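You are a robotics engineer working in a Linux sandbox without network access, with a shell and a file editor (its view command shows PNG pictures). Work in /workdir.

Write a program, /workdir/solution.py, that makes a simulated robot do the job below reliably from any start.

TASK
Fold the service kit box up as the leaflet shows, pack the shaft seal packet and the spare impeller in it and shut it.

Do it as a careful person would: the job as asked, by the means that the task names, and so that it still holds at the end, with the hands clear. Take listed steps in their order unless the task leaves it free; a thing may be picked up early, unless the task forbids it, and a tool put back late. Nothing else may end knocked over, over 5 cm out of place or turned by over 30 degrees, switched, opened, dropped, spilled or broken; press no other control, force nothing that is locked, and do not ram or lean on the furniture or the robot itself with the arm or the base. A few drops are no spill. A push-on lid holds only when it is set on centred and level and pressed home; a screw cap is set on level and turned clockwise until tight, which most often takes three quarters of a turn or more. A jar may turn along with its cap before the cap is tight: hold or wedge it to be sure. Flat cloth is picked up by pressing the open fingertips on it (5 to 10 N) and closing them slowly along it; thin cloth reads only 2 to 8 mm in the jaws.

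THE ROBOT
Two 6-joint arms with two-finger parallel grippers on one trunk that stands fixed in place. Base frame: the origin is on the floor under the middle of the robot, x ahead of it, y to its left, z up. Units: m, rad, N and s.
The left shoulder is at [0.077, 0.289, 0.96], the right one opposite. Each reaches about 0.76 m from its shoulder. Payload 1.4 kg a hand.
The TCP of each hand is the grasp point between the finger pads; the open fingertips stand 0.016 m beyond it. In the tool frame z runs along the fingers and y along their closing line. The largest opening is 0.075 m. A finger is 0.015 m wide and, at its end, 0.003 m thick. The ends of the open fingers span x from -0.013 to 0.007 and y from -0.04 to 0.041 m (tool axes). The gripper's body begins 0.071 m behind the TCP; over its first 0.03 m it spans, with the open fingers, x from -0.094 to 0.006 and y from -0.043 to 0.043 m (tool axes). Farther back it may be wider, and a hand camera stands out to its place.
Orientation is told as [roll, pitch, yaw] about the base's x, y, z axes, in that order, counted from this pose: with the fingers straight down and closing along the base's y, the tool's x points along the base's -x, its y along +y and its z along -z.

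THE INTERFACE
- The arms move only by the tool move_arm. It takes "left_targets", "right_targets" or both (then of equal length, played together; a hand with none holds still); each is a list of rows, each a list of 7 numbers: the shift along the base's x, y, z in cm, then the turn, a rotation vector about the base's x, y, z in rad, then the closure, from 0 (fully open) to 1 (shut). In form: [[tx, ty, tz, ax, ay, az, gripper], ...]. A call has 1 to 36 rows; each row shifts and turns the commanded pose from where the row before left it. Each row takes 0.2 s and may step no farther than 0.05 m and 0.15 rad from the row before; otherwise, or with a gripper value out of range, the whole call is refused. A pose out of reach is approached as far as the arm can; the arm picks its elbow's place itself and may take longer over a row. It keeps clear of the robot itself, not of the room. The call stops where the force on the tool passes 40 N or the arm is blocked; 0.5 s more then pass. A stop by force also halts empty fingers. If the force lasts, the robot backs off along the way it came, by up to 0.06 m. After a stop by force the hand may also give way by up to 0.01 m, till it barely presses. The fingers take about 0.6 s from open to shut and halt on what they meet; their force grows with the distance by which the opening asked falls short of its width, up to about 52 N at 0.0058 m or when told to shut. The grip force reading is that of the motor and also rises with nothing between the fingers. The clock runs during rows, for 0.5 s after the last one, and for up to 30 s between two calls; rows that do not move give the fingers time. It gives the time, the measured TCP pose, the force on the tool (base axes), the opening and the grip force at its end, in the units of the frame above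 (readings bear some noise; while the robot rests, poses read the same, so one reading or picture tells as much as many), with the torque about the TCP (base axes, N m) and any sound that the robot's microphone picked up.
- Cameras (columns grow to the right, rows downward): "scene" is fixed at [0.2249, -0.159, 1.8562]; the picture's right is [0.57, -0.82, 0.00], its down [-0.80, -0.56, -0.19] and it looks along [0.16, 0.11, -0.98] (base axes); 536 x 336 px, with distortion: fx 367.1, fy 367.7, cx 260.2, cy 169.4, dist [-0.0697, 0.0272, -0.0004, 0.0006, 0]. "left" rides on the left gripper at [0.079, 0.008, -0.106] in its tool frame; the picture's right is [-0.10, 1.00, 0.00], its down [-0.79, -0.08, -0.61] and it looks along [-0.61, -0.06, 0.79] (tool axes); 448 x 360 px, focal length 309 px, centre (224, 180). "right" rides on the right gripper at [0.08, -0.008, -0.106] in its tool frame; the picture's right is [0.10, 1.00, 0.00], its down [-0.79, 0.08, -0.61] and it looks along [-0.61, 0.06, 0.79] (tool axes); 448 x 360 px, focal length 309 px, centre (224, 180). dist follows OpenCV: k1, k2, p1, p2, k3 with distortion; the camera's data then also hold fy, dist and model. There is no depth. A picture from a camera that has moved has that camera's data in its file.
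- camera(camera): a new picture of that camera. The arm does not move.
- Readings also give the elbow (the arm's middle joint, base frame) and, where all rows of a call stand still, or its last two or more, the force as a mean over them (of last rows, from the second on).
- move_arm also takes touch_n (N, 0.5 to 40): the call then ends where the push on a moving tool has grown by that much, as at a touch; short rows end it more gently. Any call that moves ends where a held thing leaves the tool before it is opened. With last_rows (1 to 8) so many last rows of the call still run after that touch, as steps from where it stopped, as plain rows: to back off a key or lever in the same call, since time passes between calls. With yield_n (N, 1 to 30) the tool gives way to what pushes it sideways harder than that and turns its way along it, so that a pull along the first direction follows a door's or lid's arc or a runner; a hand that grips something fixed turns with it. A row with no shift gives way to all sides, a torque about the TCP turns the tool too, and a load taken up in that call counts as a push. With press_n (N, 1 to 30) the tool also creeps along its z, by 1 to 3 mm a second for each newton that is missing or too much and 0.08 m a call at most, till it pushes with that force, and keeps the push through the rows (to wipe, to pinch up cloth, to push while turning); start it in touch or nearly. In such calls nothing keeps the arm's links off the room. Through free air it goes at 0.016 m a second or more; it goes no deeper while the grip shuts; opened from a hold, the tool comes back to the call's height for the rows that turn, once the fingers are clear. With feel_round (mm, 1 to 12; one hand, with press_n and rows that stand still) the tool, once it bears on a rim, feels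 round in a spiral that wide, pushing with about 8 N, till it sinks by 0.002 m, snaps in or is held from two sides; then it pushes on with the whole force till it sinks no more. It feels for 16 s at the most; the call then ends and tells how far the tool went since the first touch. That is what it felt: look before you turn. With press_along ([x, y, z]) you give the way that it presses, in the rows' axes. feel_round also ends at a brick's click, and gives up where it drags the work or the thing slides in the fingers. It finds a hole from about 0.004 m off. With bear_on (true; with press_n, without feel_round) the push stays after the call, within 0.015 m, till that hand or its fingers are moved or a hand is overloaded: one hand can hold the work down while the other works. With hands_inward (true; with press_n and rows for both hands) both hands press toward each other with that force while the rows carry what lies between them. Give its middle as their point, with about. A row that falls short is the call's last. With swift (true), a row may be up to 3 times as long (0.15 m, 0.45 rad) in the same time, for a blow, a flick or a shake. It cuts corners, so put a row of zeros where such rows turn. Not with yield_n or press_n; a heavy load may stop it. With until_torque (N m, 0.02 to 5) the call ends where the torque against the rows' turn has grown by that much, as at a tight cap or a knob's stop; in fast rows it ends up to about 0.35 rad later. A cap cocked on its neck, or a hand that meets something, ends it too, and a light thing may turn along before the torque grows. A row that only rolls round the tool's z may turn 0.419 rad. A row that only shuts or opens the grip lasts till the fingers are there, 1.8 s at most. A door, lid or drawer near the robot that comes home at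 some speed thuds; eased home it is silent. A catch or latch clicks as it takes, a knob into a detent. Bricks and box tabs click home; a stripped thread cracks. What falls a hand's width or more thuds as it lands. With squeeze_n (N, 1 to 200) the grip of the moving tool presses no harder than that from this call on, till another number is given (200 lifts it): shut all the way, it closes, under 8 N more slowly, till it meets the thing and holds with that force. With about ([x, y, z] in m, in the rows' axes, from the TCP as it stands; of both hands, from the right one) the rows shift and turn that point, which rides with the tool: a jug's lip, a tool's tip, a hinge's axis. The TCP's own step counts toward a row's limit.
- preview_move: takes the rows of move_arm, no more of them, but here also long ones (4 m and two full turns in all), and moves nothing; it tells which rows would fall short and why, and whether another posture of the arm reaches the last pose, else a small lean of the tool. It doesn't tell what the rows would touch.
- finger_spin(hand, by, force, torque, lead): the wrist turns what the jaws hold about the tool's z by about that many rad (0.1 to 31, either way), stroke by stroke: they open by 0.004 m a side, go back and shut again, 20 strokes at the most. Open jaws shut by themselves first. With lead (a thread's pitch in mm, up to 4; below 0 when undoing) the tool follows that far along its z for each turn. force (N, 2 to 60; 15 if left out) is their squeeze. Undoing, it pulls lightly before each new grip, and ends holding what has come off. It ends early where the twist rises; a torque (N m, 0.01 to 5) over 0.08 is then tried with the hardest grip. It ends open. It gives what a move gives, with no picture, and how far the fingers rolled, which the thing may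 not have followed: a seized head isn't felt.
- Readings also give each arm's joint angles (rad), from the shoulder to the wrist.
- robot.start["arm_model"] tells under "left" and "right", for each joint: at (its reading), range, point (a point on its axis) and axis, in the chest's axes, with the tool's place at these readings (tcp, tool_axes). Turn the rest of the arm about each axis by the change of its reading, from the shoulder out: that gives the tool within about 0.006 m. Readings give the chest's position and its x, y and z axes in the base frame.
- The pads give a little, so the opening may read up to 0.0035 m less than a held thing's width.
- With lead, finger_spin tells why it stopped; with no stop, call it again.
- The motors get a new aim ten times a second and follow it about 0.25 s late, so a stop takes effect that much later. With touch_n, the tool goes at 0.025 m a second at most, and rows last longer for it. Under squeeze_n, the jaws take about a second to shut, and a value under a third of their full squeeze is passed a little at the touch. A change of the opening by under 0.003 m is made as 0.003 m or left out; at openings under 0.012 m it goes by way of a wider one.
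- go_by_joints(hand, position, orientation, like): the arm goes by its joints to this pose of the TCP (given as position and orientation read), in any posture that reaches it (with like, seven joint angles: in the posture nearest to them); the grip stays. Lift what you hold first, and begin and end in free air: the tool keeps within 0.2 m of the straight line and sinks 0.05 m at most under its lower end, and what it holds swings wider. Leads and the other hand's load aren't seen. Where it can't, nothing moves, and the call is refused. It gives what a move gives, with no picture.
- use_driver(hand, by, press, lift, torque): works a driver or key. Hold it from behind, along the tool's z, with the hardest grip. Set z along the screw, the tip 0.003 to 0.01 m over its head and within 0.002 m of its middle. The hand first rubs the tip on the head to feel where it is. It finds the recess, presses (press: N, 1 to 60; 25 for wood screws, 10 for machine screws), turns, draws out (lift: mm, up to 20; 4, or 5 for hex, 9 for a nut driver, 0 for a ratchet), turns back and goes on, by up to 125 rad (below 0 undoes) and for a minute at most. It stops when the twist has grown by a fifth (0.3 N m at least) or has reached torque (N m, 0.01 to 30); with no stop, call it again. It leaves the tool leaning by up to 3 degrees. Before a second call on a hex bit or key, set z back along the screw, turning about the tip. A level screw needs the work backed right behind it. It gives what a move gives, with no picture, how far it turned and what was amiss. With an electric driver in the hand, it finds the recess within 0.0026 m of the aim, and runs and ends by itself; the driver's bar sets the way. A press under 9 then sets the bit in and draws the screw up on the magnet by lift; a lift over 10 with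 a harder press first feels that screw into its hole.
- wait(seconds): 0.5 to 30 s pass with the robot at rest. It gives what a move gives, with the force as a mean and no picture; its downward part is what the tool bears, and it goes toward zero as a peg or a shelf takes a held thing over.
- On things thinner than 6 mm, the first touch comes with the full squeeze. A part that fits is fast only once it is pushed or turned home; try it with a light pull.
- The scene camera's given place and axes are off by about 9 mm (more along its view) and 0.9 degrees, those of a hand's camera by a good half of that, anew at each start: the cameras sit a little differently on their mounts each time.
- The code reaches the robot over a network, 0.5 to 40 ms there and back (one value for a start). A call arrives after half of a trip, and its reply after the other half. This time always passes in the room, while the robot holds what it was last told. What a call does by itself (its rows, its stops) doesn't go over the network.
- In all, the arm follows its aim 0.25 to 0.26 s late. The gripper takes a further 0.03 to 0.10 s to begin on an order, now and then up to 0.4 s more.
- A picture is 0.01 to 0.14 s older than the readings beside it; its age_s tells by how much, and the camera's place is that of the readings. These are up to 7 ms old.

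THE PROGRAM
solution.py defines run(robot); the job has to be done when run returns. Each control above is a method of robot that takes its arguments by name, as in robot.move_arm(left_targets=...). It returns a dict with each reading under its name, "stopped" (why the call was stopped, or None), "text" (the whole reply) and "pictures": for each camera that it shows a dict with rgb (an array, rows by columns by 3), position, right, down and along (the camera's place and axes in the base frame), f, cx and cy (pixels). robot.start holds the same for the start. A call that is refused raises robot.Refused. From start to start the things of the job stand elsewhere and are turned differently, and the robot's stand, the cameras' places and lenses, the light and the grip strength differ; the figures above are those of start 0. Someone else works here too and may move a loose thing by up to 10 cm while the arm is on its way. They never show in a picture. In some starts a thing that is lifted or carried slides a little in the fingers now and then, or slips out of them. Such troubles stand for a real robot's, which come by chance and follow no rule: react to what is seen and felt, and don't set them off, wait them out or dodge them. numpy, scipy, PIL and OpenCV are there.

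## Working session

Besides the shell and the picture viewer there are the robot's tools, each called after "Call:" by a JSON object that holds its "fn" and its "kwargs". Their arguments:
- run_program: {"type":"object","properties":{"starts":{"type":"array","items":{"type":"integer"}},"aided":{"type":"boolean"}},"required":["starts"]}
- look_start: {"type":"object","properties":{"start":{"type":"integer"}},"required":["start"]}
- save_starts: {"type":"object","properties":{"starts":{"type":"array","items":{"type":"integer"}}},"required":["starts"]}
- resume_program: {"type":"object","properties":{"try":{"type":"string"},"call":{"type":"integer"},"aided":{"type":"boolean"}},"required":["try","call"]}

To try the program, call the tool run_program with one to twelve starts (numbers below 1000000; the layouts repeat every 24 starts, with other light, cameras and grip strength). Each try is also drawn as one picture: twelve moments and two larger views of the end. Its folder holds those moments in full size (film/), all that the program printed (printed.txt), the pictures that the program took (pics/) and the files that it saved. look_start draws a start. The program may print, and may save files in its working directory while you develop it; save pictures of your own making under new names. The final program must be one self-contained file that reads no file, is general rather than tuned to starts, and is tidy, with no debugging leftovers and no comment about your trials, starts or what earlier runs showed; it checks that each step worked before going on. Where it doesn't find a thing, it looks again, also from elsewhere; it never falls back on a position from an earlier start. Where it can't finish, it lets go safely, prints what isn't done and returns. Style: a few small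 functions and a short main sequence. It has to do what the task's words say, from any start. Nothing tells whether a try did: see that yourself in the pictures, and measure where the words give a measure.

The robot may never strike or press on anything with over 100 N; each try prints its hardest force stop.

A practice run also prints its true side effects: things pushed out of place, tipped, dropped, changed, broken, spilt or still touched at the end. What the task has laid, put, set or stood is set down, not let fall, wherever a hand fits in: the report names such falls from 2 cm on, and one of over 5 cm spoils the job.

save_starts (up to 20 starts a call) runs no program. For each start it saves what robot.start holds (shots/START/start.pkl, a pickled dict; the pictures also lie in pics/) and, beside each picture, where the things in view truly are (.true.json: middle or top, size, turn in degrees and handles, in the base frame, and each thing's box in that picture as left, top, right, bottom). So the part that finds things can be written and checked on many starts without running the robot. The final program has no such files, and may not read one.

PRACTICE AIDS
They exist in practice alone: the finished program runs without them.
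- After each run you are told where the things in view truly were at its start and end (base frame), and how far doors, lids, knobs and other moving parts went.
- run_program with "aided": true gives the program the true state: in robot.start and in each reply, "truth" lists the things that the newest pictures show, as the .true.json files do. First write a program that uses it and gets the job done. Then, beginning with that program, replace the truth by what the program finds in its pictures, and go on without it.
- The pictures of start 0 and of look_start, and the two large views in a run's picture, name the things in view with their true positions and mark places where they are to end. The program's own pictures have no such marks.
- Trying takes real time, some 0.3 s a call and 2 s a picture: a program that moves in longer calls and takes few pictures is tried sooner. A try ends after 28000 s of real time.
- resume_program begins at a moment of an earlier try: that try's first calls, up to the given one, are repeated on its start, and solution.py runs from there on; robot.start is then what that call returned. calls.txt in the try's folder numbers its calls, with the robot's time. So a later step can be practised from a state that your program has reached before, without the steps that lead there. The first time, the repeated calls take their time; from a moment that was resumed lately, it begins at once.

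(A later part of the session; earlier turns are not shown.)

```bash
cd /workdir; cat dev/p3.py
```

```text
from p2 import *
from collections import namedtuple
from itertools import product
from scipy.spatial.distance import cdist
HOLD = 18
MOST_GIVE = 118.0
SHUT = 1.0

# ---------------------------------------------------------------- choosing postures

POSE_SCALE = vec(14, 14, 4)
READY = {"left": vec(300, 330, 930), "right": vec(300, -330, 930)}


def rate(rig, name, tips, axes, force, opening=OPEN):
    """How well an arm follows each path (1 is comfortable, below 0 impossible), and where its balls pass.

    The robot's own guards watch the commanded posture, which a press leads far beyond the true one: both count.
    """
    shoulder = rig.arms[name].shoulder
    joints, margin = rig.joints_for(name, tips, axes)
    tcp, R, joint_axes, points = chain(shoulder, joints)
    lever = np.cross(joint_axes, (tcp + R @ TIP)[..., None, :] - points)
    lag = np.sum(lever * (force @ rig.axes.T)[..., None, :], -1) / STIFFNESS
    margin = np.min([margin, 0.03 + np.minimum(joints + lag - JOINT_LOW, JOINT_HIGH - joints - lag).min(-1),
                     5 * (0.25 - np.abs(lag).max(-1))], 0)
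    joints = np.concatenate([joints, joints + lag], -2)
    balls = balls_of(shoulder, joints, np.tile(np.broadcast_to(opening, len(force)), 2)[:, None, None])
    camera = balls[..., :margin.shape[-1], 6, 2].min(-1) - TABLE - 45
    worst = np.min([margin.min(-1) / 0.15, rig.room(balls).min(-1) / 20, camera / 20], 0)
    return np.minimum(worst, 1) - 0.1 * np.abs(joints[..., 5]).max(-1), balls


def clearance(points, tips, axes, opening):
    """Distance from a hand in each pose to the nearest of the points."""
    local = np.einsum("...ki,...ij->...kj", points - tips[..., None, :], axes)
    x, y, back = local[..., 0], np.abs(local[..., 1]) - opening / 2, -local[..., 2]
    fingers = np.max([-back, x - 7, (-x - 6 - 1.1 * back) / 1.5, -x - 96, (y - 3 - 0.5 * back) / 1.1, y - 58], 0)
    return np.minimum(fingers, np.linalg.norm(local + TIP - BALLS[6], axis=-1) - 35).min(-1)


def postures(leans, step):
    """Tool axes with the fingers leaning in all directions and the camera on all sides, and their lean."""
    choices = list(product(leans, range(0, 360, step), range(0, 360, step)))
    return np.array([leaning(toward, lean) @ upright(side) for lean, toward, side in choices]), np.array(choices)[:, 0]


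def level_postures(leans, step):
    """Tool axes with both fingertips at one height, and their lean."""
    choices = list(product(leans, range(0, 360, step)))
    return np.array([leaning(side, lean) @ upright(side) for lean, side in choices]), np.abs(choices)[:, 0]


PUSH_AXES, PUSH_LEAN = postures((8, 18, 28, 38), 30)


def panel_frame(rig, name, **angles):
    """Rotation and shift of a panel in the box frame, with some creases set to other angles."""
    values = [angles.get(n, rig.belief.angle(n)) for n in NAMES]
    rotations, shifts = fold_up(np.zeros(3), 0, values)[:2]
    return (rotations, shifts) if name is None else (rotations[NAMES.index(name)], shifts[NAMES.index(name)])


def raised_card(rig, *states, skip=None):
    """Outline points of the card that stand above the table, now and in the states to come."""
    points, kept = [], np.array(NAMES)[EDGE_PANEL] != skip
    for angles in ({},) + states:
        rotations, shifts = panel_frame(rig, None, **angles)
        points.append((np.einsum("nij,nj->ni", rotations[EDGE_PANEL], EDGE_POINT) + shifts[EDGE_PANEL])[kept][::3])
    points = np.concatenate(points)
    return np.r_[points[points[:, 2] > 12], [-1000 * Z]]


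# ways for one hand to keep the box still: fingertip places, tool axes, costs, the downward force, and the jaws' opening
Holds = namedtuple("Holds", "tips axes cost press opening")


def pins(rig, places, *states, opening=OPEN):
    """The fingertips press the card down: apart, they keep it from turning too; shut, they need less room."""
    axes, lean = level_postures(range(-36, 37, 12), 15) if opening == OPEN else postures((10, 22, 34), 30)
    tips, axes, lean = np.repeat(places, len(axes), 0), np.tile(axes, (len(places), 1, 1)), np.tile(lean, len(places))
    room = clearance(raised_card(rig, *states), tips, axes, opening)
    return Holds(tips + 6 * np.abs(axes[:, 2, :1]) * Z, axes, lean / 150 + np.maximum(1.5 - room / 6, 0), HOLD, opening)


def grips(rig, panels=("side+", "side-"), press=0, *states):
    """The jaws take a raised side wall or wing from above."""
    tips, axes, cost = [], [], []
    for panel in panels:
        card, flap = raised_card(rig, *states, skip=panel), FLAPS[panel]
        for slide, side, lean in product(np.linspace(-1.2, 1.2, 6) * flap.slides[-1], (90, 270), range(-30, 41, 10)):
            tips.append(flap.crease + slide * Y + (flap.length - 27) * Z)
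            axes.append(leaning(side, -lean) @ upright(side))
            cost.append(abs(lean) / 150 + max(2 - clearance(card, tips[-1], axes[-1], 50) / 5, 0))
    return Holds(np.array(tips), np.array(axes), np.array(cost), press, 0)


def hold_cost(rig, holds):
    """The holds' own costs, and those of pressing where the table does not back the card."""
    spread = holds.opening / 2 * holds.axes[:, :, 1]
    return holds.cost + holds.press / 300 * (rig.overhang(holds.tips + spread) + rig.overhang(holds.tips - spread))


def best_of(scores, places, count):
    """The highest scores in each neighbourhood of places."""
    group = np.unique(np.round(places / 20), axis=0, return_inverse=True)[1].ravel()
    order = np.argsort(-scores)
    return np.concatenate([order[group[order] == g][:count] for g in range(group.max() + 1)])


def gaps(postures, path):
    """For each posture of one arm, the least distance from it to the other arm along a path."""
    distance = cdist(postures.reshape(-1, 3), path.reshape(-1, 3)).reshape(len(postures), len(RADII), -1, len(RADII))
    return (distance.min(2) - RADII - RADII[:, None]).min((1, 2))


def share_out(rig, tips, axes, force, opening, cost, holds):
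    """Pick the working hand and one of its paths, and the other hand's hold."""
    best = (-np.inf,)
    for name in HANDS:
        work, a = rate(rig, name, tips, axes, force, opening)
        hold, b = rate(rig, other(name), holds.tips[:, None] + [0 * Z, 70 * Z], np.stack([holds.axes] * 2, 1),
                       np.array([-holds.press * Z, 0 * Z]), vec(holds.opening, OPEN))
        work, hold = work - cost, hold - rig.vary(hold_cost(rig, holds))
        shortlist = best_of(hold, holds.tips, 30)
        for i in sorted(best_of(work, tips[:, 1], 20), key=lambda i: -work[i]):
            twist = np.abs(np.cross(tips[i] - holds.tips[shortlist, None], force)[..., 2]).max(-1) * (holds.opening > 0)
            total = work[i] + hold[shortlist] - np.maximum(twist - 75 - 3 * holds.opening, 0) / 200
            j, total = shortlist[total > best[0]], total[total > best[0]]
            if len(j):
                gap = np.minimum(*(gaps(b[j, 2 * k], half) for k, half in enumerate(np.split(a[i], 2))))
                total += np.minimum(gap / 10 - 2.3, 0)
                k = total.argmax()
                best = max(best, (total[k], name, i, j[k], (work[i], hold[j[k]], gap[k])))
    return best


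# ---------------------------------------------------------------- holding and moving the box

def lift_off(rig, name):
    """Let go and raise the hand."""
    arm = rig.arms[name]
    if arm.width == 0:
        rig.to(name, force=0 * Z)
        rig.jaws(name, min(arm.opening + 30, OPEN))
        rig.play(may_slip=True)
    rig.to(name, force=0 * Z)
    arm.point = TIP
    p = rig.at(name, commanded=True)[0]
    rig.to(name, p + max(np.clip(150 - p[2], 0, 30), 90 - p[2]) * Z, speed=100)


def withdraw(rig, *names):
    """Take the hands to their own sides."""
    for name in names:
        if np.linalg.norm(rig.arms[name].pose()[0] - READY[name]) > 25:
            lift_off(rig, name)
            rig.travel(name, rig.local(READY[name]), rig.axes.T @ leaning(0, 15) @ upright(180), width=OPEN)
            rig.play(may_slip=True)
        if name in rig.adrift:
            rig.resync(name)


def hover(rig, name, tip, axes, width=OPEN):
    rig.arms[name].point = TIP
    rig.travel(name, tip, axes, width)
    rig.stay(name)
    rig.play()


def peer(rig, place, distance, sides, hands=HANDS):
    """Hover near a place, with a camera on one of its sides and turned toward it. Returns the hand."""
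    choices = list(product(sides, (0, 12, 24)))
    tips = np.array([place + distance * heading(side) for side, _ in choices])
    axes = np.array([leaning(side, -lean) @ upright(side) for side, lean in choices])
    scores = []
    for name in hands:
        score, balls = rate(rig, name, tips[:, None], axes[:, None], np.zeros((1, 3)))
        gap = gaps(balls[:, 0], rig.arms[other(name)].balls())
        scores.append(score + np.minimum(gap / 10 - 3, 0) - np.array(choices)[:, 1] / 100)
    hand, i = np.unravel_index(rig.vary(np.array(scores)).argmax(), np.shape(scores))
    print("peer", hands[hand], round(scores[hand][i], 2), np.array(choices[i]))
    hover(rig, hands[hand], tips[i], axes[i])
    return hands[hand]


def approach(rig, name, tip, axes):
    """Hover at a place in the box frame and see exactly where the box is, from elsewhere if need be."""
    origin = rig.origin
    for view in range(3):
        if view < 2:
            hover(rig, name, tip + 70 * view * Z, axes)
        else:
            peer(rig, vec(0, 30, 170), 60, range(0, 360, 30), (name,))
        share = rig.look(name)
        print("look", name, round(share, 2))
        if share > 0.55:
            break
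    else:
        raise Stuck("the box's outline is not to be seen")
    if np.linalg.norm(rig.origin - origin) > 35:
        raise Stuck("the box is not where it was")
    if view:
        hover(rig, name, tip, axes)


def take_hold(rig, name, holds, j):
    place = holds.tips[j]
    approach(rig, name, place + 80 * Z, holds.axes[j])
    if holds.opening == 0:
        rig.to(name, place + 45 * Z, width=50, speed=100)
        rig.to(name, place)
        rig.play()
        if not nip(rig, name, 25):
            raise Stuck("a wall was missed")
    else:
        rig.jaws(name, holds.opening)
        rig.to(name, place + 14 * Z, speed=100)
        rig.to(name, place, speed=25)
    rig.to(name, force=-min(holds.press, MOST_GIVE / rig.arms[name].give(Z)) * Z)
    rig.play()
    rig.debug("hold", name)


def find_box_again(rig):
    belief = rig.belief
    place, yaw, agrees = rig.overview("scene").find_box(belief.origin, belief.x[3] + np.arange(-40, 41, 2), belief.angles, 160)
    print("again", place, yaw, round(agrees, 2))
    if agrees > 0.7 and np.linalg.norm((vec(*place[:2], yaw) - belief.pose) / POSE_SCALE) > 2:
        belief.place_box(place, yaw)
        rig.use_box_frame()
    belief.loosen(6, 2)


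def way_to(rig, pose):
    """The shift in the box frame and the turn that lead to a pose."""
    return rig.local(vec(*pose[:2], rig.origin[2])), pose[2] - rig.belief.x[3]


def slide_box(rig, pose, holds):
    """Take the box by a wall and slide it over the table to a pose, or as far toward it as one hand can go."""
    stages, best = [(0, 70), (0, 0), (0.5, 0), (1, 0), (1, 70)], (-np.inf,)
    for share, name in product((1, 0.7, 0.5, 0.3), HANDS):
        shift, twist = (share * part for part in way_to(rig, pose))
        tips = np.stack([holds.tips @ turn(Z, u * twist).T + u * shift + up * Z for u, up in stages], 1)
        axes = np.stack([turn(Z, u * twist) @ holds.axes for u, _ in stages], 1)
        score = rate(rig, name, tips, axes, np.zeros((5, 3)))[0] - rig.vary(holds.cost) + share / 2
        if score.max() > best[0]:
            best = score.max(), name, score.argmax(), shift, twist, tips
    score, name, j, shift, twist, tips = best
    print("slide", name, round(score, 2), holds.tips[j], shift, round(twist))
    take_hold(rig, name, holds, j)
    p0, R0 = rig.at(name)
    count = int(max(np.linalg.norm(tips[j, 3] - tips[j, 1]) / 10, abs(twist) / 3)) + 1
    for u in np.arange(1, count + 1) / count:
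        T = turn(Z, u * twist)
        rig.to(name, T @ holds.tips[j] + u * shift + 2 * Z, T @ holds.axes[j])
    rig.stay(name)
    rig.play()
    rig.debug("slid", name)
    p1, R1 = rig.at(name)
    turned = logm(R1 @ R0.T)[2] / DEG
    rig.belief.x[:2] += (rig.axes @ (p1 - turn(Z, turned) @ p0))[:2]
    rig.belief.x[3] += turned
    rig.belief.loosen(8, 4)
    rig.use_box_frame()
    lift_off(rig, name)
    rig.to(name, rig.at(name, commanded=True)[0] + 25 * Z, width=OPEN)
    rig.stay(name, 3)
    rig.play()
    share = rig.look(name)
    print("look", round(share, 2))
    withdraw(rig, name)


DRAG_PLACES = np.array([[x, y, CARD] for x in (-60, 0, 60) for y in (-160, -105, -50, 0, 50, 105, 160, 240)]
                       + [[x, y, CARD] for x in (-112, 112) for y in (-50, 0, 50)])


def drag_blank(rig, pose, press=9):
    """Slide and turn the flat blank under the fingertips of both hands."""
    shift, twist = way_to(rig, pose)

    def moved(places, u):
        return places @ turn(Z, u * twist).T + u * shift

    stages = [(0, 70), (0, 0), (0.5, 0), (1, 0), (1, 70)]
    axes, lean = postures((5, 15, 25), 45)
    tips = np.stack([moved(DRAG_PLACES, u) + up * Z for u, up in stages], 1)
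    force = np.array([-press * Z * (up == 0) for _, up in stages])
    scores, balls, picks = [], [], []
    for name in HANDS:
        score, passed = rate(rig, name, np.repeat(tips[:, None], len(axes), 1),
                             np.broadcast_to(axes[:, None], (len(tips), len(axes), 5, 3, 3)), force, 0)
        picks.append((score - lean / 100).argmax(1))
        scores.append(rig.vary((score - lean / 100).max(1)) - rig.overhang(tips).max(1) / 8)
        balls.append(passed[np.arange(len(tips)), picks[-1]])
    gap = (np.linalg.norm(balls[0][:, None, :, :, None] - balls[1][:, :, None], axis=-1) - RADII - RADII[:, None]).min((2, 3, 4))
    total = (scores[0][:, None] + scores[1] + np.minimum(gap / 12 - 3, 0)
             + np.minimum(cdist(DRAG_PLACES, DRAG_PLACES) / 300, 1))
    pair = np.unravel_index(total.argmax(), total.shape)
    print("drag", total[pair], DRAG_PLACES[list(pair)].ravel(), gap[pair])
    places = dict(zip(HANDS, DRAG_PLACES[list(pair)]))
    for name, i, pick in zip(HANDS, pair, picks):
        approach(rig, name, places[name] + 70 * Z, axes[pick[i]])
    for name, place in places.items():
        rig.to(name, place + 14 * Z, width=1)
        rig.to(name, place, speed=25)
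        rig.to(name, force=-press * Z)
    rig.play()
    before = np.array([rig.at(name)[0] for name in HANDS])
    count = int(max(np.linalg.norm(moved(p, 1) - p) for p in before) / 10) + 1
    for u in np.arange(1, count + 1) / count:
        for name, place in zip(HANDS, before):
            drag = 0.35 * press * unit(moved(place, u + 0.01) - moved(place, u) + 1e-9)
            rig.to(name, moved(place, u), force=drag - press * Z, speed=200)
    for name in HANDS:
        rig.stay(name, 2)
    rig.play()
    after = np.array([rig.at(name)[0] for name in HANDS])
< truncated lines 321-360 >
...re(rig, name, panel):
    """Read a crease's angle in this hand's picture. Returns the share of the box's outline that agrees."""
    picture = rig.picture(name)
    rig.belief.loosen(3, 1)
    rig.belief.expect(panel, rig.overview(name, picture).find_angle(rig.belief, panel), 6)
    coarse = rig.belief.angle(panel)
    share = rig.look(name, picture)
    print("measure", panel, coarse, round(share, 2), round(rig.belief.angle(panel)))
    return share


def inspect(rig, name, panel, expected, least):
    """Check a crease from above the finished work, and withdraw both hands."""
    rig.belief.expect(panel, expected, 6)
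    lift_off(rig, name)
    hover(rig, name, *rig.vantage)
    measure(rig, name, panel)
    withdraw(rig, name, other(name))
    if rig.belief.angle(panel) < least:
        raise Stuck(f"the {panel} does not stay folded")


def review(rig, panel):
    """Look along a crease and return its angle."""
    R, t = panel_frame(rig, panel)
    _, _, axis, outline = PANELS[panel]
    middle, axis = R @ vec(*np.mean(outline, 0), 0) + t, R @ axis
    above = middle * [1, 1, 0] + 140 * Z
    if abs(axis[2]) > 0.7:
        name = peer(rig, above, 0, range(0, 360, 30))
    else:
        name = peer(rig, above, 125, bearing(axis) + vec(-15, 0, 15, 165, 180, 195))
    measure(rig, name, panel)
    withdraw(rig, name, other(name))
    return rig.belief.angle(panel)


def sweep(rig, routes, rows_held=15):
    """Lead each hand through its stations.

    A soft arm only keeps to its path if it is led by the card's resistance, so that push is corrected on the way.
    """
    more = {name: np.zeros(3) for name in routes}
    for k, stations in enumerate(zip(*(route + route[-1:] * 2 for route in routes.values()))):
        for name, s in zip(routes, stations):
            rig.arms[name].point = s.point
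            rig.to(name, s.place, s.axes, s.force + more[name], s.opening, speed=40)
            rig.stay(name)
        rig.play(may_slip=True)
        for name, s in zip(routes, stations):
            error = (s.place - rig.at(name)[0]) * (k > 0)
            more[name] += error / vec(11, 11, 8) if s.normal is None else error @ s.normal * s.normal / 10
            more[name] *= min(1, 3 / max(np.linalg.norm(more[name]), 1e-6))
            rig.debug(f"swept {s.place} {more[name]}", name)
    rig.stay(name, rows_held)
    rig.play()
    rig.debug("held", name)


def slack_start(stations):
    return [stations[0]._replace(force=0 * Z)] + stations[1:]


def back_off(rig, name, stations):
    for s in stations[::-1]:
        rig.arms[name].point = s.point
        rig.to(name, s.place, s.axes, 0 * Z, s.opening)


def set_after(held):
    """The angle to which a crease springs back."""
    return 0.635 * held - 6


def jaws_across(out, side, lean, tilt):
    """Tool axes with the jaws closing across a crease; the fingers lean along it and tilt toward the free edge."""
    along = np.cross(out, Z)
    return turn(along, tilt) @ turn(out, lean) @ upright(bearing(along) + side)


def finger(out, axes, opening):
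    """The fingertip that lies farther along `out`, in the tool frame."""
    return TIP + np.sign(out @ axes[:, 1]) * opening / 2 * Y


# a point on its crease, the direction to its free edge, its length, the force that bends it there, places along it
Flap = namedtuple("Flap", "crease out length bend slides")
FLAPS = {"flap": Flap(FLAP * Y, Y, 44.7, 4.2, (-35, 0, 35)),
         "front": Flap(-END * Y, -Y, 109.2, 2.3, (-12, 0, 12)), "top": Flap(-129.6 * Y, -Y, 56.2, 4, (-12, 0, 12))}
for _m, _tag in ((1, "+"), (-1, "-")):
    FLAPS["side" + _tag] = Flap(_m * SIDE * X, _m * X, 53.5, 3.7, (-40, -20, 0, 20, 40))
    FLAPS["wing" + _tag] = Flap(_m * WING * X + 215 * Y, _m * X, 45.5, 3.7, (-18, 0, 18))
EDGE_PUSH = 8.3


def hook_choices(flap):
    """Places along the crease, sides for the camera, leans and tilts, with their costs."""
    choices = list(product(flap.slides, (0, 180), range(-24, 25, 6), (-8, -18, -28)))
    return choices, [(lean / 35) ** 2 + abs(slide) / 300 + tilt / 100 for slide, _, lean, tilt in choices]


def hook_route(flap, angles, slide, side, lean, tilt):
    """The outer finger at the flat flap's edge, and then behind the flap at each of the angles."""
    crease, out, length, bend, _ = flap
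    crease = crease + slide * np.abs(np.cross(out, Z)) + 6 * abs(np.sin(lean * DEG)) * Z
    axes = jaws_across(out, side, lean, -7)
    stations = [Station(crease + length * out, axes, OPEN, finger(out, axes, OPEN), -out, -3 * Z - EDGE_PUSH * out)]
    for angle in angles:
        now, opening = np.interp(angle, (70, 125), (-7, tilt)), np.interp(angle, (60, 100), (OPEN, 26))
        T, axes = turn(np.cross(out, Z), angle), jaws_across(out, side, lean, now)
        overlap = np.interp(angle, (35, 55, 85, 100, 135), (11, 8, 13, 13, 9))
        place = T @ (length * out - CARD / 2 * Z - overlap * turn(np.cross(out, Z), max(90 - angle + now, 0)) @ out)
        place[2] = max(2, place[2] + CARD / 2)
        stations.append(Station(crease + place, axes, opening, finger(out, axes, opening), T @ Z if angle < 50 else None,
                                bend * T @ (Z - np.interp(angle, (35, 70), (1, 0)) * out)))
    return stations


def lift_edge(rig, name, flap, edge, axes):
    """Press a finger's pad against a flat flap's edge and carry the edge up by friction. Tells whether it came."""
    holder, out = other(name), flap.out
    held, press = rig.arms[holder].force @ rig.axes, min(EDGE_PUSH, 3 * flap.bend)
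    rig.to(name, edge + 9 * out + 16 * Z, axes, speed=100)
    rig.stay(name)
    rig.to(name, edge + 9 * out, speed=25)
    rig.to(name, force=-4 * Z)
    rig.to(name, edge, force=-4 * Z - 6 * out, speed=15)
    rig.to(holder, force=held + 2 * out)
    rig.stay(name, 2)
    rig.play()
    rig.debug("at edge", name)
    crease = rig.at(name)[0] * [1, 1, 0] + edge[2] * Z - flap.length * out
    rig.to(name, force=-2 * Z - press * out)
    rig.to(holder, force=held + (press - 4.5) * out)
    for angle in np.r_[0:21:1.5, 21:40:3]:
        T = turn(np.cross(out, Z), angle)
        rig.to(name, crease + flap.length * T @ out, force=T @ (flap.bend * min(0.08 + angle / 16.5, 1) * Z - press * out))
    rig.stay(name, 15)
    rig.play()
    rig.debug("lifted", name)
    came = np.linalg.norm(rig.at(name)[0] - rig.at(name, commanded=True)[0]) < 4.6 * press
    rig.to(name, force=np.zeros(3))
    rig.to(holder, force=held)
    rig.to(name, crease + (flap.length + 12) * out + 38 * Z)
    return came


def lift_flap(rig, name, flap, choice, angle):
    """Raise a flap's edge far enough for a finger to get behind it, and put the finger there."""
    edge, = hook_route(flap, (), *choice)
    rig.arms[name].point = edge.point
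    if angle > 35:
        rig.to(name, edge.place + 12 * flap.out + 75 * Z)
    elif not any(lift_edge(rig, name, flap, edge.place, jaws_across(flap.out, *choice[1:3], tilt))
                 for tilt in (-7, -4, -10, -6, -3, -12)):
        raise Stuck("a flap could not be lifted")
    rig.to(name, edge.place + 12 * flap.out + 2 * Z, edge.axes)
    rig.play(); rig.debug("released", name)


def bear_down(rig, name, station, depth):
    """Press ever harder till the finger has sunk by the given depth, and hold it there."""
    way = unit(station.force / np.linalg.norm(station.force) - Z)
    rig.to(name, force=8 * way)
    rig.stay(name, 3)
    rig.play()
    start, force, sunk = rig.at(name)[0], 8, 0
    for _ in range(25):
        force = np.clip(force + np.clip((depth - sunk) / 4, -1, 1.5), 8, 20)
        rig.to(name, start + sunk * unit(station.force), force=force * way)
        rig.stay(name)
        rig.play()
        sunk = (rig.at(name)[0] - start) @ unit(station.force)
        rig.debug(f"bear {force:.1f} {sunk:.1f}", name)
        if sunk > depth - 1:
            break
    rig.to(name, force=(force - 3) * way)
    rig.stay(name, 15)
    rig.play()
    rig.debug("held", name)


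def fold_flap(rig, panel, holds, over, least):
    """Lift a flap's edge, hook the finger behind it, carry it past upright and hold it till the crease has set."""
    if rig.retries and review(rig, panel) > least + 2:
        return
    flap = FLAPS[panel]
    choices, cost = hook_choices(flap)
    name, choice = team_up(rig, choices, lambda *c: hook_route(flap, (60, min(100, over), over), *c), cost, holds)
    lift_flap(rig, name, flap, choice, rig.belief.angle(panel))
    for child in NAMES:
        if PANELS[child][0] == panel:
            rig.belief.expect(child, -28 if "ear" in child else 24, 10)
    if panel.startswith(("side", "wing")):
        stations = hook_route(flap, np.linspace(15, 138, 13), *choice)[1:]
        sweep(rig, {name: slack_start(stations)}, 0)
        bear_down(rig, name, stations[-1], (10.5 if "side" in panel else 5) + 4 * (rig.belief.angle(panel) > 70))
    else:
        flap = flap._replace(length=min(flap.length, 97))
        stations = hook_route(flap, np.arange(over, 10, -11)[::-1], *choice)[1:]
        sweep(rig, {name: slack_start(stations)})
    back_off(rig, name, stations[5:])
    inspect(rig, name, panel, set_after(over), least)


BASE_PLACES = np.array([[x, y, CARD] for x in range(-40, 41, 20) for y in range(-60, 61, 20)])
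LID_PLACES = np.array([[x, y, CARD] for x in range(-60, 61, 20) for y in (165, 185, 210, 235)])
WING_HOLDS = np.array([[x, y, CARD] for x in (10, -10, -30) for y in (197, 215, 233)])


def nip(rig, name, squeeze=20):
    """Shut the jaws and tell whether they hold a single sheet of card."""
    rig.jaws(name, 0)
    rig.play(squeeze_n=squeeze)
    rig.debug("nipped", name)
    return 1 < rig.arms[name].opening < 4.5


def fold_ear(rig, m, n, holds):
    """Take an ear by its upper edge, swing it in past square and hold it till its crease has set."""
    wall, panel = "side" + "+-"[m < 0], ("front" if n < 0 else "back") + " ear" + "+-"[m < 0]

    def route(side, lean, early, count=5):
        stations = []
        for k, angle in enumerate(np.linspace(rig.belief.angle(panel) + early, 148, count)):
            R, t = panel_frame(rig, panel, **{panel: angle, wall: min(rig.belief.angle(wall), 88)})
            toward = bearing(n * R[:, 1])
            stations.append(Station(R @ vec(m * 126, n * (EAR + 37), CARD / 2) + t,
                                    leaning(toward, lean) @ upright(toward + side), 0 if k else 60, TIP, None, 0 * Z))
        return stations

    if rig.retries and review(rig, panel) > 85:
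        return
    choices = list(product((0, 180), range(-24, 25, 6), (8, 22)))
    name, choice = team_up(rig, choices, route, [(lean / 40) ** 2 + early / 200 for _, lean, early in choices], holds)
    first, *stations = route(*choice, 18)
    rig.to(name, first.place + 25 * Z, first.axes, width=66)
    rig.to(name, first.place)
    rig.play()
    if not nip(rig, name):
        raise Stuck("the " + panel + " was missed")
    for s in stations:
        rig.to(name, s.place, s.axes, 0.7 * Z)
    sweep(rig, {name: [stations[-1]._replace(force=0.7 * Z)] * 3}, 30)
    back_off(rig, name, stations[11:])
    inspect(rig, name, panel, set_after(148), 82)


FRONT_HOLDS = np.array([[x, y, CARD] for x in (-25, 0, 25) for y in (15, 30, 45, 55)])
RAISE_HOLDS = np.array([[x, y, CARD] for x in (-25, 0, 25) for y in (10, 25, 40)])
# the angles of the front wall, its top and its inner wall; how far along that the finger pushes; how hard ahead and down
ROLL = [(15, 10, 0, 52, 0, 0), (28, 10, 0, 44, 0, 0), (40, 10, 0, 38, 0.5, 0), (52, 10, 0, 32, 1.5, 0), (64, 12, 0, 28, 2, 0),
        (76, 15, 0, 26, 2.5, 0), (88, 20, 2, 26, 3, 0.5), (90, 32, 5, 26, 4, 2), (90, 46, 7, 26, 4, 4), (90, 60, 8, 26, 4, 6),
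        (90, 74, 9, 26, 3, 7), (90, 88, 10, 26, 2, 8), (90, 90, 14, 28, 2, 8), (90, 90, 22, 30, 2, 8),
        (90, 90, 32, 32, 1, 7), (90, 90, 42, 35, 0, 7), (90, 90, 50, 39, 0, 6), (90, 90, 57, 43, 0, 5), (90, 90, 62, 46, 0, 4)]


def click_tabs(rig, name):
    """Pinch the rolled wall flat, wring the eased jaws down it till its tabs click, and press its top level."""
    arm = rig.arms[name]
    for squeeze in (15, 35, 45, 55):
        if arm.opening > 10:
            rig.jaws(name, 0)
            rig.stay(name, 5)
            rig.play(may_slip=True, squeeze_n=squeeze)
            rig.debug("pinched", name)
    if arm.opening > 10:
        raise Stuck("the inner wall does not go down")
    arm.point, arm.aim, flat = TIP, arm.joints, arm.opening
    wall, axes = rig.at(name)[0] * [1, 1, 0], rig.at(name)[1]

    def pinch(width):
        rig.to(name, force=0 * Z)
        rig.jaws(name, 13)
        rig.to(name, wall + 16 * Z, axes, force=2 * Z)
        rig.play(may_slip=True, squeeze_n=200)
        rig.jaws(name, width)
        rig.stay(name, 4)
        rig.play(may_slip=True)
        rig.debug("eased", name)

    for ease in (0.8, 1.1, 0.6, 0.8, 1.4, 0.4):
        if rig.clicks < 2:
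            pinch(flat + ease)
            rig.to(name, force=-15 * Z)
            for twist in (7, -7, 7, 0):
                rig.to(name, R=turn(Y, twist) @ axes)
            rig.play(may_slip=True)
            rig.debug("slid", name)
            pinch(flat - 1)
    rig.to(name, force=0 * Z)
    rig.jaws(name, 26)
    rig.play(may_slip=True, squeeze_n=30)
    rig.to(name, wall + 72 * Z)
    rig.jaws(name, 2)
    rig.to(name, wall + 57 * Z + Y, speed=25)
    rig.to(name, force=-16 * Z)
    rig.stay(name, 15)
    rig.play()
    rig.debug("topped", name)
    if rig.clicks < 2:
        raise Stuck("the tabs did not click")


def roll_front(rig, holds):
    """Push the front wall upright, roll its inner wall over the ears and squeeze the two together till the tabs click."""
    def route(slide, side, lean, tilt, steps=[ROLL[k] for k in (0, 6, 11, -1)]):
        stations = []
        for front, top, inner, radius, ahead, down in steps:
            R, t = panel_frame(rig, "inner", front=front, top=top, inner=inner)
            place, normal = R @ vec(slide, -136.5 - radius, 0) + t, R[:, 2]
            axes = jaws_across(-Y, side, lean, -np.interp(top + inner, (90, 140), (tilt, 0)))
            opening = np.interp(top + inner, (100, 125), (58, place[1] + END + 6))
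            back = np.array([[0, 0, 0], [0, 3, 0], [0, 7.5, -13]]) * [1, np.sign(axes[1, 1]), 1] @ axes.T
            stations.append(Station(place - (back @ normal).max() * normal, axes, opening, finger(Y, axes, opening),
                                    None, vec(0, ahead, -down)))
        return stations

    choices = list(product((-15, 0, 15), (0, 180), range(-24, 25, 6), (-10, 0, 10, 20)))
    name, choice = team_up(rig, choices, route, [(lean / 35) ** 2 + abs(slide) / 300 - tilt / 50
                                                 for slide, _, lean, tilt in choices], holds)
    rig.jaws(name, 58)
    sweep(rig, {name: route(*choice, ROLL)}, 2)
    for panel in ("top", "inner"):
        rig.belief.expect(panel, 90, 20)
    rig.belief.expect("front", 90, 5)
    click_tabs(rig, name)
    withdraw(rig, name, other(name))
```

```bash
cd /workdir; cat dev/p2.py; cat dev/p4.py; cat solution.py; cat dev/sec.sh; ls
```

```text
from p1b import *
import re
from itertools import product
from scipy.spatial.distance import cdist
TRUNK = np.array([[x, y, z] for x in (-30, 165) for y in (-400, 400) for z in (802, 862)], float)
BULGES = np.random.default_rng(0).normal(size=(240, 6)) * np.linspace(0, 0.45, 240)[:, None]


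# ---------------------------------------------------------------- moving

class Rig:
    """The robot: moves are queued for each hand, in the box frame, and then played together."""

    def __init__(self, robot):
        self.robot = robot
        self.belief = Belief(robot.start)
        self.arms = self.belief.arms
        self.rows = {name: [] for name in HANDS}
        self.origin, self.axes = np.zeros(3), np.eye(3)
        self.adrift, self.items, self.clicks, self.retries = set(), {}, 0, 0
        self.table = self.table_depth = self.leaflet = self.reserved = self.vantage = None
        self.leaflet_distance, self.leaflet_lean = np.full(GRID.shape[:2], 999.0), np.zeros(3)
        self.scene_shift = np.zeros(3)

    def vary(self, cost):
        """Costs with some noise on them after a setback, so that another way is tried."""
        return cost + 0.07 * self.retries * np.random.default_rng(self.retries).normal(size=np.shape(cost))

    def use_box_frame(self):
        self.origin, self.axes = self.belief.origin, self.belief.axes

    def at(self, name, commanded=False):
        """Place and axes of the hand's working point in the box frame."""
        arm = self.arms[name]
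        p, R = arm.pose(arm.aim if commanded else None)
        return (p - self.origin) @ self.axes, self.axes.T @ R

    def push(self, name):
        return self.arms[name].push() @ self.axes

    def to(self, name, p=None, R=None, force=None, width=None, speed=60, spin=30):
        """Queue a straight move of the working point; what is left out stays as it is."""
        arm = self.arms[name]
        p0, R0 = self.at(name, commanded=True)
        force0, width0 = arm.force @ self.axes, arm.width
        shift = np.zeros(3) if p is None else p - p0
        rotation = np.zeros(3) if R is None else logm(R @ R0.T)
        more = np.zeros(3) if force is None else force - force0
        seconds = np.linalg.norm([shift / speed, rotation / (spin * DEG), more / 15], axis=1).max()
        count = max(1, int(np.ceil(seconds / 0.2)))
        for u in np.arange(1, count + 1) / count:
            self.rows[name] += arm.row(
                self.origin + self.axes @ (p0 + u * shift), self.axes @ expm(u * rotation) @ R0,
                self.axes @ (force0 + u * more), width0 if width is None else width0 + u * (width - width0))

    def stay(self, name, count=1):
        closure = float(np.clip(1 - self.arms[name].width / OPEN, 0, 1))
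        self.rows[name] += [[0.0] * 6 + [closure]] * count

    def jaws(self, name, width):
        """Queue a row that only works the jaws, which lasts till they are there."""
        self.stay(name)
        self.arms[name].width = width
        self.stay(name, 2)

    def room(self, balls):
        """How far the balls of an arm keep from the robot's trunk and from the leaflet."""
        x, y, z = np.moveaxis(balls[..., :10, :], -1, 0)
        trunk = np.hypot(np.maximum(x - 165, 0), np.maximum(np.abs(z - 832) - 30, 0))
        shoulder = np.sqrt((x - 60) ** 2 + (np.abs(y) - 300) ** 2 + (z - 968) ** 2) - 68
        leaflet = 0.9 * lookup(self.leaflet_distance, balls[..., :10, :] - (z[..., None] - TABLE) * self.leaflet_lean, 999)
        return (np.min([trunk, shoulder, leaflet], 0) - RADII[:10]).min(-1)

    def travel(self, name, p, R, width=None):
        """Queue a move through free air, joint by joint, bent as needed to keep high and clear of everything."""
        arm = self.arms[name]
        start = arm.aim + arm.slack(arm.aim)
        goal = solve(arm.shoulder, self.origin + self.axes @ (p - R @ arm.point), self.axes @ R)[0]

        def path(bulge, count):
            u = np.linspace(0, 1, count + 1)[:, None]
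            return start + u * (goal - start) + 4 * u * (1 - u) * bulge[..., None, :]

        joints = path(BULGES, 14)
        balls = balls_of(arm.shoulder, joints, arm.opening)
        fixed = self.arms[other(name)].balls().reshape(-1, 3)
        card = self.belief.outline()[::5]
        card = card[card[:, 2] > TABLE + 20]
        gaps = cdist(balls.reshape(-1, 3), np.r_[fixed, card]) - np.r_[RADII, RADII, np.zeros(len(card))]
        room = np.concatenate([gaps.min(1).reshape(balls.shape[:-1]) - RADII, balls[..., 2] - RADII - TABLE - 50,
                               self.room(balls)[..., None],
                               300 * np.minimum(joints - JOINT_LOW, JOINT_HIGH - joints)], -1)
        wanted = np.minimum(np.minimum(room[0, 0], room[0, -1]) - 3, 35)
        bulge = BULGES[(np.maximum(wanted - room, 0).max(1).sum(1) + 15 * np.linalg.norm(BULGES, axis=1)).argmin()]
        tcp, axes = chain(arm.shoulder, path(bulge, 24))[:2]
        pace = np.maximum(np.linalg.norm(np.diff(tcp, axis=0), axis=1) / 42,
                          np.linalg.norm(logm(axes[1:] @ axes[:-1].swapaxes(1, 2)), axis=1) / 0.125)
        for tcp, axes in zip(*chain(arm.shoulder, path(bulge, int(24 * pace.max()) + 1)[1:])[:2]):
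            self.rows[name] += arm.row(tcp + axes @ arm.point, axes, np.zeros(3), arm.width if width is None else width)

    def play(self, may_slip=False, **options):
        """Send what is queued. With `may_slip`, the hands go on to their goals when card slides out of the jaws."""
        count = max(map(len, self.rows.values()))
        for name in HANDS:
            if self.rows[name]:
                self.stay(name, count - len(self.rows[name]))
        rows, self.rows = {n: r for n, r in self.rows.items() if r}, {name: [] for name in HANDS}
        for i in range(0, count, 36):
            reply = self.call("move_arm", **{n + "_targets": r[i:i + 36] for n, r in rows.items()}, **options)
            if reply["stopped"]:
                for name, arm in self.arms.items():
                    goal, force = self.at(name, commanded=True), arm.force @ self.axes
                    arm.rest()
                    self.adrift.add(name)
                    if may_slip and "held thing" in reply["stopped"]:
                        self.to(name, *goal, force)
                if any(self.rows.values()):
                    return self.play(may_slip)
                raise Stuck("a move was cut short: " + reply["stopped"])
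            for row, metres in re.findall(r"row (\d+):[^)]*short by ([\d.]+) m", reply["text"]):
                self.adrift.update(rows)
                if float(metres) > 0.02 or any(np.any(np.array(r)[i + int(row):, :6]) for r in rows.values()):
                    for name in rows:
                        self.arms[name].rest()
                    raise Stuck("a move fell short")

    def resync(self, name):
        """In free air, make the commanded pose a known one again."""
        arm = self.arms[name]
        tcp, R = chain(arm.shoulder, arm.joints)[:2]
        orientation = Rotation.from_matrix(R @ upright(180).T).as_euler("xyz")
        arm.rest()
        self.adrift.discard(name)
        self.call("go_by_joints", hand=name, position=list(tcp / 1000), orientation=list(orientation))

    def call(self, control, **arguments):
        try:
            return self.note(getattr(self.robot, control)(**arguments))
        except self.robot.Refused as refusal:
            for name, arm in self.arms.items():
                arm.rest()
                self.adrift.add(name)
            raise Stuck(f"a call was refused: {refusal}")

    def note(self, reply):
        for name, arm in self.arms.items():
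            if name + "_position" in reply:
                arm.read(reply)
        self.clicks += reply.get("text", "").count("click")
        return reply

    def picture(self, camera):
        return self.call("camera", camera=camera)["pictures"][camera]

    def hidden(self, view):
        """The pixels that show the robot itself."""
        return covered(view, [TRUNK] + [hull for arm in self.arms.values() for hull in hand_hulls(arm)], 4)

    def overview(self, camera, picture=None, hidden=True):
        picture = picture or self.picture(camera)
        if camera == "scene":
            view = View(picture, 1000 * np.array(picture["position"]) + self.scene_shift)
        else:
            view = self.belief.hand_view(camera, picture)
        bare = None if self.table is None else self.table & ~self.box_cells(view.position) & ~self.leaflet
        return Overview(view, self.belief.origin[2], hidden & self.hidden(view), bare)

    def box_cells(self, *eye):
        return silhouette(box_hulls(vec(*self.belief.x[:2], TABLE), self.belief.x[3], self.belief.angles), *eye)

    def overhang(self, points):
        """By how much points in the box frame are too near the table's edge to be pressed on."""
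        return np.maximum(15 - lookup(self.table_depth, self.origin + points @ self.axes.T), 0)

    def local(self, points):
        """From the base frame to the box frame."""
        return (points - self.origin) @ self.axes

    def look(self, name, picture=None):
        """Refresh the belief from this hand's camera."""
        picture, belief = picture or self.picture(name), self.belief
        share = belief.see_box(name, picture)
        if share < 0.68:
            yaws = belief.x[3] + np.arange(-30, 31, 2)
            place, yaw, agrees = self.overview(name, picture).find_box(belief.origin, yaws, belief.angles, 130)
            if agrees > 0.7:
                kept = belief.x.copy(), belief.cov.copy(), share
                belief.place_box(place, yaw)
                share = belief.see_box(name, picture)
                if share < max(kept[2], 0.55):
                    belief.x[:], belief.cov, share = kept
        self.use_box_frame()
        return share

    def joints_for(self, name, p, R):
        """Joint angles and reach margin for poses of the fingertips in the box frame."""
        return solve(self.arms[name].shoulder, self.origin + (p - R @ TIP) @ self.axes.T, self.axes @ R)


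def leaning(toward, degrees):
    """The turn that makes fingers that point down point toward a heading."""
    return turn(np.cross(heading(toward), Z), degrees)


def calibrate(rig, name):
    """Look at the flat blank from several postures to learn where this arm and its camera truly are."""
    axes = np.array([leaning(toward, lean) @ upright(side) for lean in (10, 28)
                     for toward in range(0, 360, 45) for side in range(0, 360, 30)])
    sight = axes @ rig.arms[name].mount[1][:, 2]

    def usable(spot):
        places = vec(*spot, 110) - 40 * axes[:, :, 2] * [1, 1, 0]
        joints, margin = rig.joints_for(name, places, axes)
        room = rig.room(balls_of(rig.arms[name].shoulder, joints, OPEN))
        on_blank = np.linalg.norm((places + 90 * sight - 50 * Y) * [1, 0.6, 0], axis=1) < 150
        fine = (margin > 0.12) & (np.abs(joints[:, 5]) < 1.4) & (room > 30) & on_blank
        return min(fine.sum(), 40) - np.linalg.norm(spot) / 10, places[fine], axes[fine], joints[fine]

    options = [option for option in map(usable, product(range(-180, 61, 60), range(-160, 81, 40))) if len(option[1]) > 4]
    if not options:
        raise Stuck(f"the blank is out of the {name} arm's reach")
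    _, places, axes, joints = max(options, key=lambda option: option[0])
    wrists = joints[:, 3:] * [1, 1, 0.5]
    chosen = [np.linalg.norm(wrists - wrists.mean(0), axis=1).argmin()]
    while len(chosen) < 5:
        chosen.append(np.linalg.norm(wrists[:, None] - wrists[chosen], axis=2).min(1).argmax())
    pictures, shares = [], []
    for i in chosen[:1] + sorted(chosen[1:], key=lambda i: joints[i, 5]):
        rig.travel(name, places[i], axes[i], width=OPEN)
        rig.stay(name)
        rig.play()
        pictures.append(rig.picture(name))
        shares.append(rig.look(name, pictures[-1]))
    tips = rig.belief.see_fingertips(name, pictures)
    print("calibrate", name, len(places), places[0], np.round(shares, 2).tolist(), tips)
    rig.use_box_frame()
    if max(shares) < 0.6:
        raise Stuck(f"the {name} hand's camera does not find the blank")
from p3 import *

# ---------------------------------------------------------------- the packet and the impeller

LEANS = np.arange(-10, 46, 5)
PACKED = {"packet": vec(31, 3, CARD), "impeller": vec(-41, 3, CARD)}

# a hand, its place over the table, and how far its fingers lean ahead
VANTAGES = [("right", 350, -170, -5), ("right", 450, -170, 22), ("left", 450, 80, 22), ("right", 440, -40, 0),
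            ("right", 500, -300, 15), ("left", 380, 150, 0)]


def see_item(rig, item, camera, within):
    """Look for an item on the table round its last known place, and tell whether it was seen."""
    overview = rig.overview(camera)
    allowed = ~grown(~rig.table, 2) & ~grown(rig.box_cells(overview.eye) | rig.leaflet, 2)
    place, yaw, agrees = overview.find_item(item, rig.items[item][0], allowed, within)
    print("see", item, camera, place[:2], yaw, round(agrees, 2))
    if agrees > 0.6:
        rig.items[item] = place, yaw
    return agrees > 0.6


def look_down(rig, name, x, y, lean):
    """Take a hand to where its camera has a wide view of the table."""
    hover(rig, name, rig.local(vec(x, y, 920)), rig.axes.T @ leaning(0, lean) @ upright(180))


def find_item(rig, item):
    """Look from above, and then with each hand from several places."""
    withdraw(rig, *HANDS)
    if see_item(rig, item, "scene", 1000):
        return
    for name, *vantage in VANTAGES:
        look_down(rig, name, *vantage)
        seen = see_item(rig, item, name, 1000)
        withdraw(rig, name)
        if seen:
            return
    raise Stuck(f"the {item} is not to be seen")


def item_place(rig, item):
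    return rig.local(rig.items[item][0]) * [1, 1, 0]


def free_room(rig, item, keep_clear):
    """For each grid cell, the distance to the table's edge or to whatever else is there."""
    others = [hull for n, pose in rig.items.items() if n != item for hull in item_hulls(n, *pose)]
    return distance_to(~rig.table | rig.leaflet | rig.box_cells() | silhouette(others) | keep_clear)


def grasp_paths(rig, item, name, places, sides):
    """For each place, camera side and lean: the fingertips' place, the tool axes, and a score for going down there."""
    axes = np.array([[leaning(side, -lean) @ upright(side) for lean in LEANS] for side in sides])
    tips = places[:, None, None] + 7 * axes[..., 2] / -axes[..., 2:, 2] + (7 + 6 * np.abs(axes[..., 2:, 0])) * Z
    axes = np.broadcast_to(axes, tips.shape + (3,))
    score = rate(rig, name, tips[..., None, :] + [0 * Z, 70 * Z], np.stack([axes] * 2, -3), np.zeros((2, 3)))[0]
    others = [rig.local(item_hulls(n, *pose)[0]) for n, pose in rig.items.items() if n != item]
    points = np.concatenate([raised_card(rig)] + [hull[hull[:, 2] > 8] for hull in others])
    room = np.array([clearance(points, t, a, 66) for t, a in zip(tips, axes)])
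    return tips, axes, score - np.abs(LEANS - 10) / 150 - np.maximum(1.5 - room / 4, 0)


def plan_carry(rig, item, goals, goal_sides, goal_cost):
    """The best hand, and its poses for picking up and for setting down, which share one lean."""
    yaw = rig.items[item][1] - rig.belief.x[3]
    sides = (yaw, yaw + 180) if item == "packet" else range(0, 360, 15)
    best = (-np.inf,)
    for name in HANDS:
        *pick, first = grasp_paths(rig, item, name, item_place(rig, item)[None], sides)
        *put, second = grasp_paths(rig, item, name, goals, goal_sides)
        second = second - np.reshape(goal_cost, (-1, 1, 1))
        for k in range(len(LEANS)):
            i, j = (np.unravel_index(s[..., k].argmax(), s.shape[:2]) + (k,) for s in (first, second))
            score = min(first[i], second[j]) + 0.1 * (first[i] + second[j])
            if score > best[0]:
                best = score, name, [a[i] for a in pick], [a[j] for a in put]
    return best


def pick_up(rig, item, name, tip, axes):
    """Close the jaws on the item with the fingertips down on the table, and lift it a little."""
    rig.to(name, tip + 28 * Z, axes)
    rig.to(name, tip, force=-1.5 * Z, speed=40)
    rig.stay(name)
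    rig.play()
    rig.debug("down", name)
    if rig.at(name)[0][2] > tip[2] + 9:
        raise Stuck(f"a finger came down on the {item}")
    rig.to(name, force=0 * Z)
    rig.jaws(name, 0)
    rig.play(squeeze_n=20)
    rig.debug("gripped", name)
    if abs(rig.arms[name].opening - SIZES[item][1]) > 9:
        raise Stuck(f"the {item} is not in the jaws")
    rig.to(name, tip + 25 * Z)


def set_down(rig, item, name, tip, axes):
    """Lower the item till it bears, and let go. Tells whether it got all the way down."""
    rig.to(name, tip + 30 * Z, axes)
    rig.stay(name)
    rig.play()
    if rig.at(name)[0][2] < tip[2] + 38:
        rig.to(name, tip + 12 * Z)
        rig.to(name, tip, force=-2.5 * Z, speed=25)
        rig.stay(name, 2)
        rig.play()
    rig.debug("set", name)
    if abs(rig.arms[name].opening - SIZES[item][1]) > 9:
        raise Stuck(f"the {item} has slipped out")
    down = rig.at(name)[0][2] < tip[2] + 10
    rig.to(name, force=0 * Z)
    if down:
        rig.jaws(name, 66)
    rig.to(name, tip + (80 if down else 120) * Z)
    rig.play()
    return down


def close_in(rig, item, *goal):
    """Bring a hand over the item, going by its own camera. Returns the plan for carrying it, or None."""
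    for _ in range(5):
        score, name, (tip, axes), put = plan_carry(rig, item, *goal)
        print("carry", item, name, round(score, 2), tip, axes[:, 2] * 10, put[0], put[1][:, 0] * 10)
        if score < 0.25:
            return None
        rig.arms[name].point, over = TIP, tip + 20 * Z - 50 * axes[:, 2]
        if np.linalg.norm(rig.at(name)[0] - over) < 16 and np.linalg.norm(logm(rig.at(name)[1] @ axes.T)) < 0.4:
            return name, (tip, axes), put
        withdraw(rig, other(name))
        hover(rig, name, over, axes)
        if not see_item(rig, item, name, 130):
            find_item(rig, item)
    raise Stuck(f"the {item} could not be closed in on")


def carry(rig, item, goals, goal_sides, goal_cost=0):
    """Take an item to the best of the goals, low over the table. Tells whether any could be reached."""
    plan = close_in(rig, item, goals, goal_sides, goal_cost)
    if not plan:
        return False
    name, (tip, axes), (goal, put) = plan
    pick_up(rig, item, name, tip, axes)
    whence = rig.arms[name].pose()
    way = np.linspace(tip, goal, 30)
    over_card = cdist(way[:, :2], raised_card(rig)[:-1, :2]).min(1, initial=999) < 70
    if over_card.any():
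        rig.to(name, way[max(over_card.argmax() - 1, 0)] + 25 * Z, speed=100)
        rig.to(name, rig.at(name, commanded=True)[0] + 48 * Z)
    hover(rig, name, goal + (73 if over_card.any() else 25) * Z, put, width=0)
    for _ in range(3):
        if np.linalg.norm(goal) < SIDE:
            before = rig.origin
            share = rig.look(name)
            print("look", name, round(share, 2), rig.origin - before)
            rig.to(name, goal + 73 * Z, put)
        rig.debug("carried", name)
        if set_down(rig, item, name, goal, put):
            rig.items[item] = rig.origin + rig.axes @ (goal * [1, 1, 0]), rig.items[item][1] + logm(put @ axes.T)[2] / DEG
            return True
    tip, axes = rig.local(whence[0]), rig.axes.T @ whence[1]
    hover(rig, name, tip + 73 * Z, axes, width=0)
    set_down(rig, item, name, tip, axes)
    raise Stuck(f"the {item} could not be set down")


def draw_in(rig, item):
    """Press a fingertip on an item that is too far off to be gripped, and draw it nearer."""
    room, card, best = free_room(rig, item, False), rig.belief.outline()[::3], (-np.inf,)
    place, home = rig.items[item][0], rig.arms["right"].shoulder
    for name, roll, lean, toward, far in product(HANDS, (90, -90), (50, 56, 62, 68), range(-60, 61, 15), range(50, 211, 40)):
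        path = place - np.linspace(0.3, 1, 6)[:, None] * far * heading(bearing(place - home) + toward)
        radial = bearing(place - rig.arms[name].shoulder)
        axes = rig.axes.T @ leaning(radial, lean) @ upright(radial + roll)
        tips = rig.local(np.array([place, path[-1]])) + SIZES[item] * Z + axes @ (TIP - finger(-Z, axes, OPEN))
        score, balls = rate(rig, name, np.linspace(*tips, 4), np.array([axes] * 4), np.array([-5 * Z] * 4))
        gap = min((cdist(balls[:4].reshape(-1, 3), card).min(1) - np.tile(RADII, 4)).min() + 35, lookup(room, path).min())
        score -= lean / 200 + far / 1000 + max(np.linalg.norm((path[-1] - home)[:2]) - 515, 0) / 80 + max(50 - gap, 0) / 5
        if score > best[0]:
            best = score, name, axes, rig.local(path[-1]) - rig.local(place)
    score, name, axes, shift = best
    print("draw", item, name, round(score, 2), shift)
    rig.arms[name].point = finger(-Z, axes, OPEN)
    rig.travel(name, item_place(rig, item) + 75 * Z + 0.2 * shift, axes, width=OPEN)
    rig.stay(name)
    rig.play()
    before = item_place(rig, item)
    if see_item(rig, item, name, 130) and np.linalg.norm(item_place(rig, item) - before) < 35:
        top = item_place(rig, item) + SIZES[item] * Z
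        rig.to(name, top + 25 * Z)
        rig.to(name, top, speed=30)
        rig.to(name, force=-5 * Z)
        rig.to(name, force=2 * unit(shift) - 5 * Z)
        rig.to(name, top + shift, speed=40)
        rig.to(name, force=-5 * Z)
        rig.play()
        rig.debug("drawn", name)
    withdraw(rig, name)
    find_item(rig, item)


def put_aside(rig, item, keep_clear=False):
    """Take an item to a free spot that the right hand reaches with ease, or else draw it nearer."""
    room, spots = free_room(rig, item, keep_clear)[::5, ::5], GRID[::5, ::5]
    cost = (np.maximum(np.linalg.norm((spots - rig.arms["right"].shoulder)[..., :2], axis=2) - 480, 0) / 200
            + np.linalg.norm(spots - rig.items[item][0], axis=2) / 1500 + np.maximum(62 - room, 0) / 25)
    best = np.argsort(cost, None)[:6]
    if not carry(rig, item, rig.local(spots.reshape(-1, 3)[best]) * [1, 1, 0], range(0, 360, 30), cost.flat[best] / 2):
        draw_in(rig, item)
    withdraw(rig, *HANDS)
    find_box_again(rig)


def lies_in_box(rig, item):
    name = peer(rig, PACKED[item] + 110 * Z, -10, (0, 150, 180, 210))
    picture = rig.picture(name)
    rig.belief.loosen(3, 1)
    share = rig.look(name, picture)
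    floor = (np.abs(rig.local(GRID)[..., :2]) < (SIDE, END)).all(-1)
    place, _, agrees = rig.overview(name, picture).find_item(item, rig.origin, floor, 80, on_card=True)
    print("inside", item, name, rig.local(place), round(agrees, 2), round(share, 2))
    withdraw(rig, name, other(name))
    return agrees > 0.35


def pack(rig, item):
    """Set an item down in the box, unless it has slipped into it already."""
    if not (rig.retries and lies_in_box(rig, item)):
        for _ in range(5):
            if carry(rig, item, PACKED[item][None], (0, 180)):
                break
            put_aside(rig, item)
        if not lies_in_box(rig, item):
            raise Stuck(f"the {item} is not in the box")
    del rig.items[item]
import sys; sys.path.insert(0,'/workdir/dev')
from p6 import *
from devkit import *
def dbg(g,tag,h=''):
    if tag.startswith(SNAP): g.picture(h)
    if not tag.startswith(QUIET): show(g,tag,h[:1])
QUIET=("bear","swept")
SNAP=("none",)
Rig.debug=dbg
def trueitem(g,n):
    t=g.robot.T[{'packet':'shaft seal packet','impeller':'spare impeller'}[n]]; return np.array(t['centre'])*1000,t['yaw'],t['tilt']
def surv(g):
    survey(g); print('items',[(g.items[n][0]-trueitem(g,n)[0])[:2] for n in SIZES],'shift',g.scene_shift)
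TAGS='room sm sp em ep front roll bp bm flap wm wp back pk pi shut'.split()
def mk(tag,step):
    def f(g): attempt(g,*step[1:])
    f.__name__=tag; globals()[tag+'_']=f; return f
ALL=[surv]+[mk(t,s) for t,s in zip(TAGS,STEPS)]
def run(robot): staged(robot,Rig,ALL)
#!/bin/bash
# sec.sh RUN_startK FROM TO : log lines between two call numbers
awk -v a=$2 -v b=$3 '{n=($1=="!")?$2:$1; if(n+0>0 && n==n+0) c=n} c>=a && c<=b' /workdir/runs/$1/log.txt | sed 's/| est.*//; s/ w[0-9.]* g[0-2] / /; s/ w[0-9.]* g[0-2]$//' | cut -c1-${4:-150}
dev
pics
runs
shots
solution.py
start0
```

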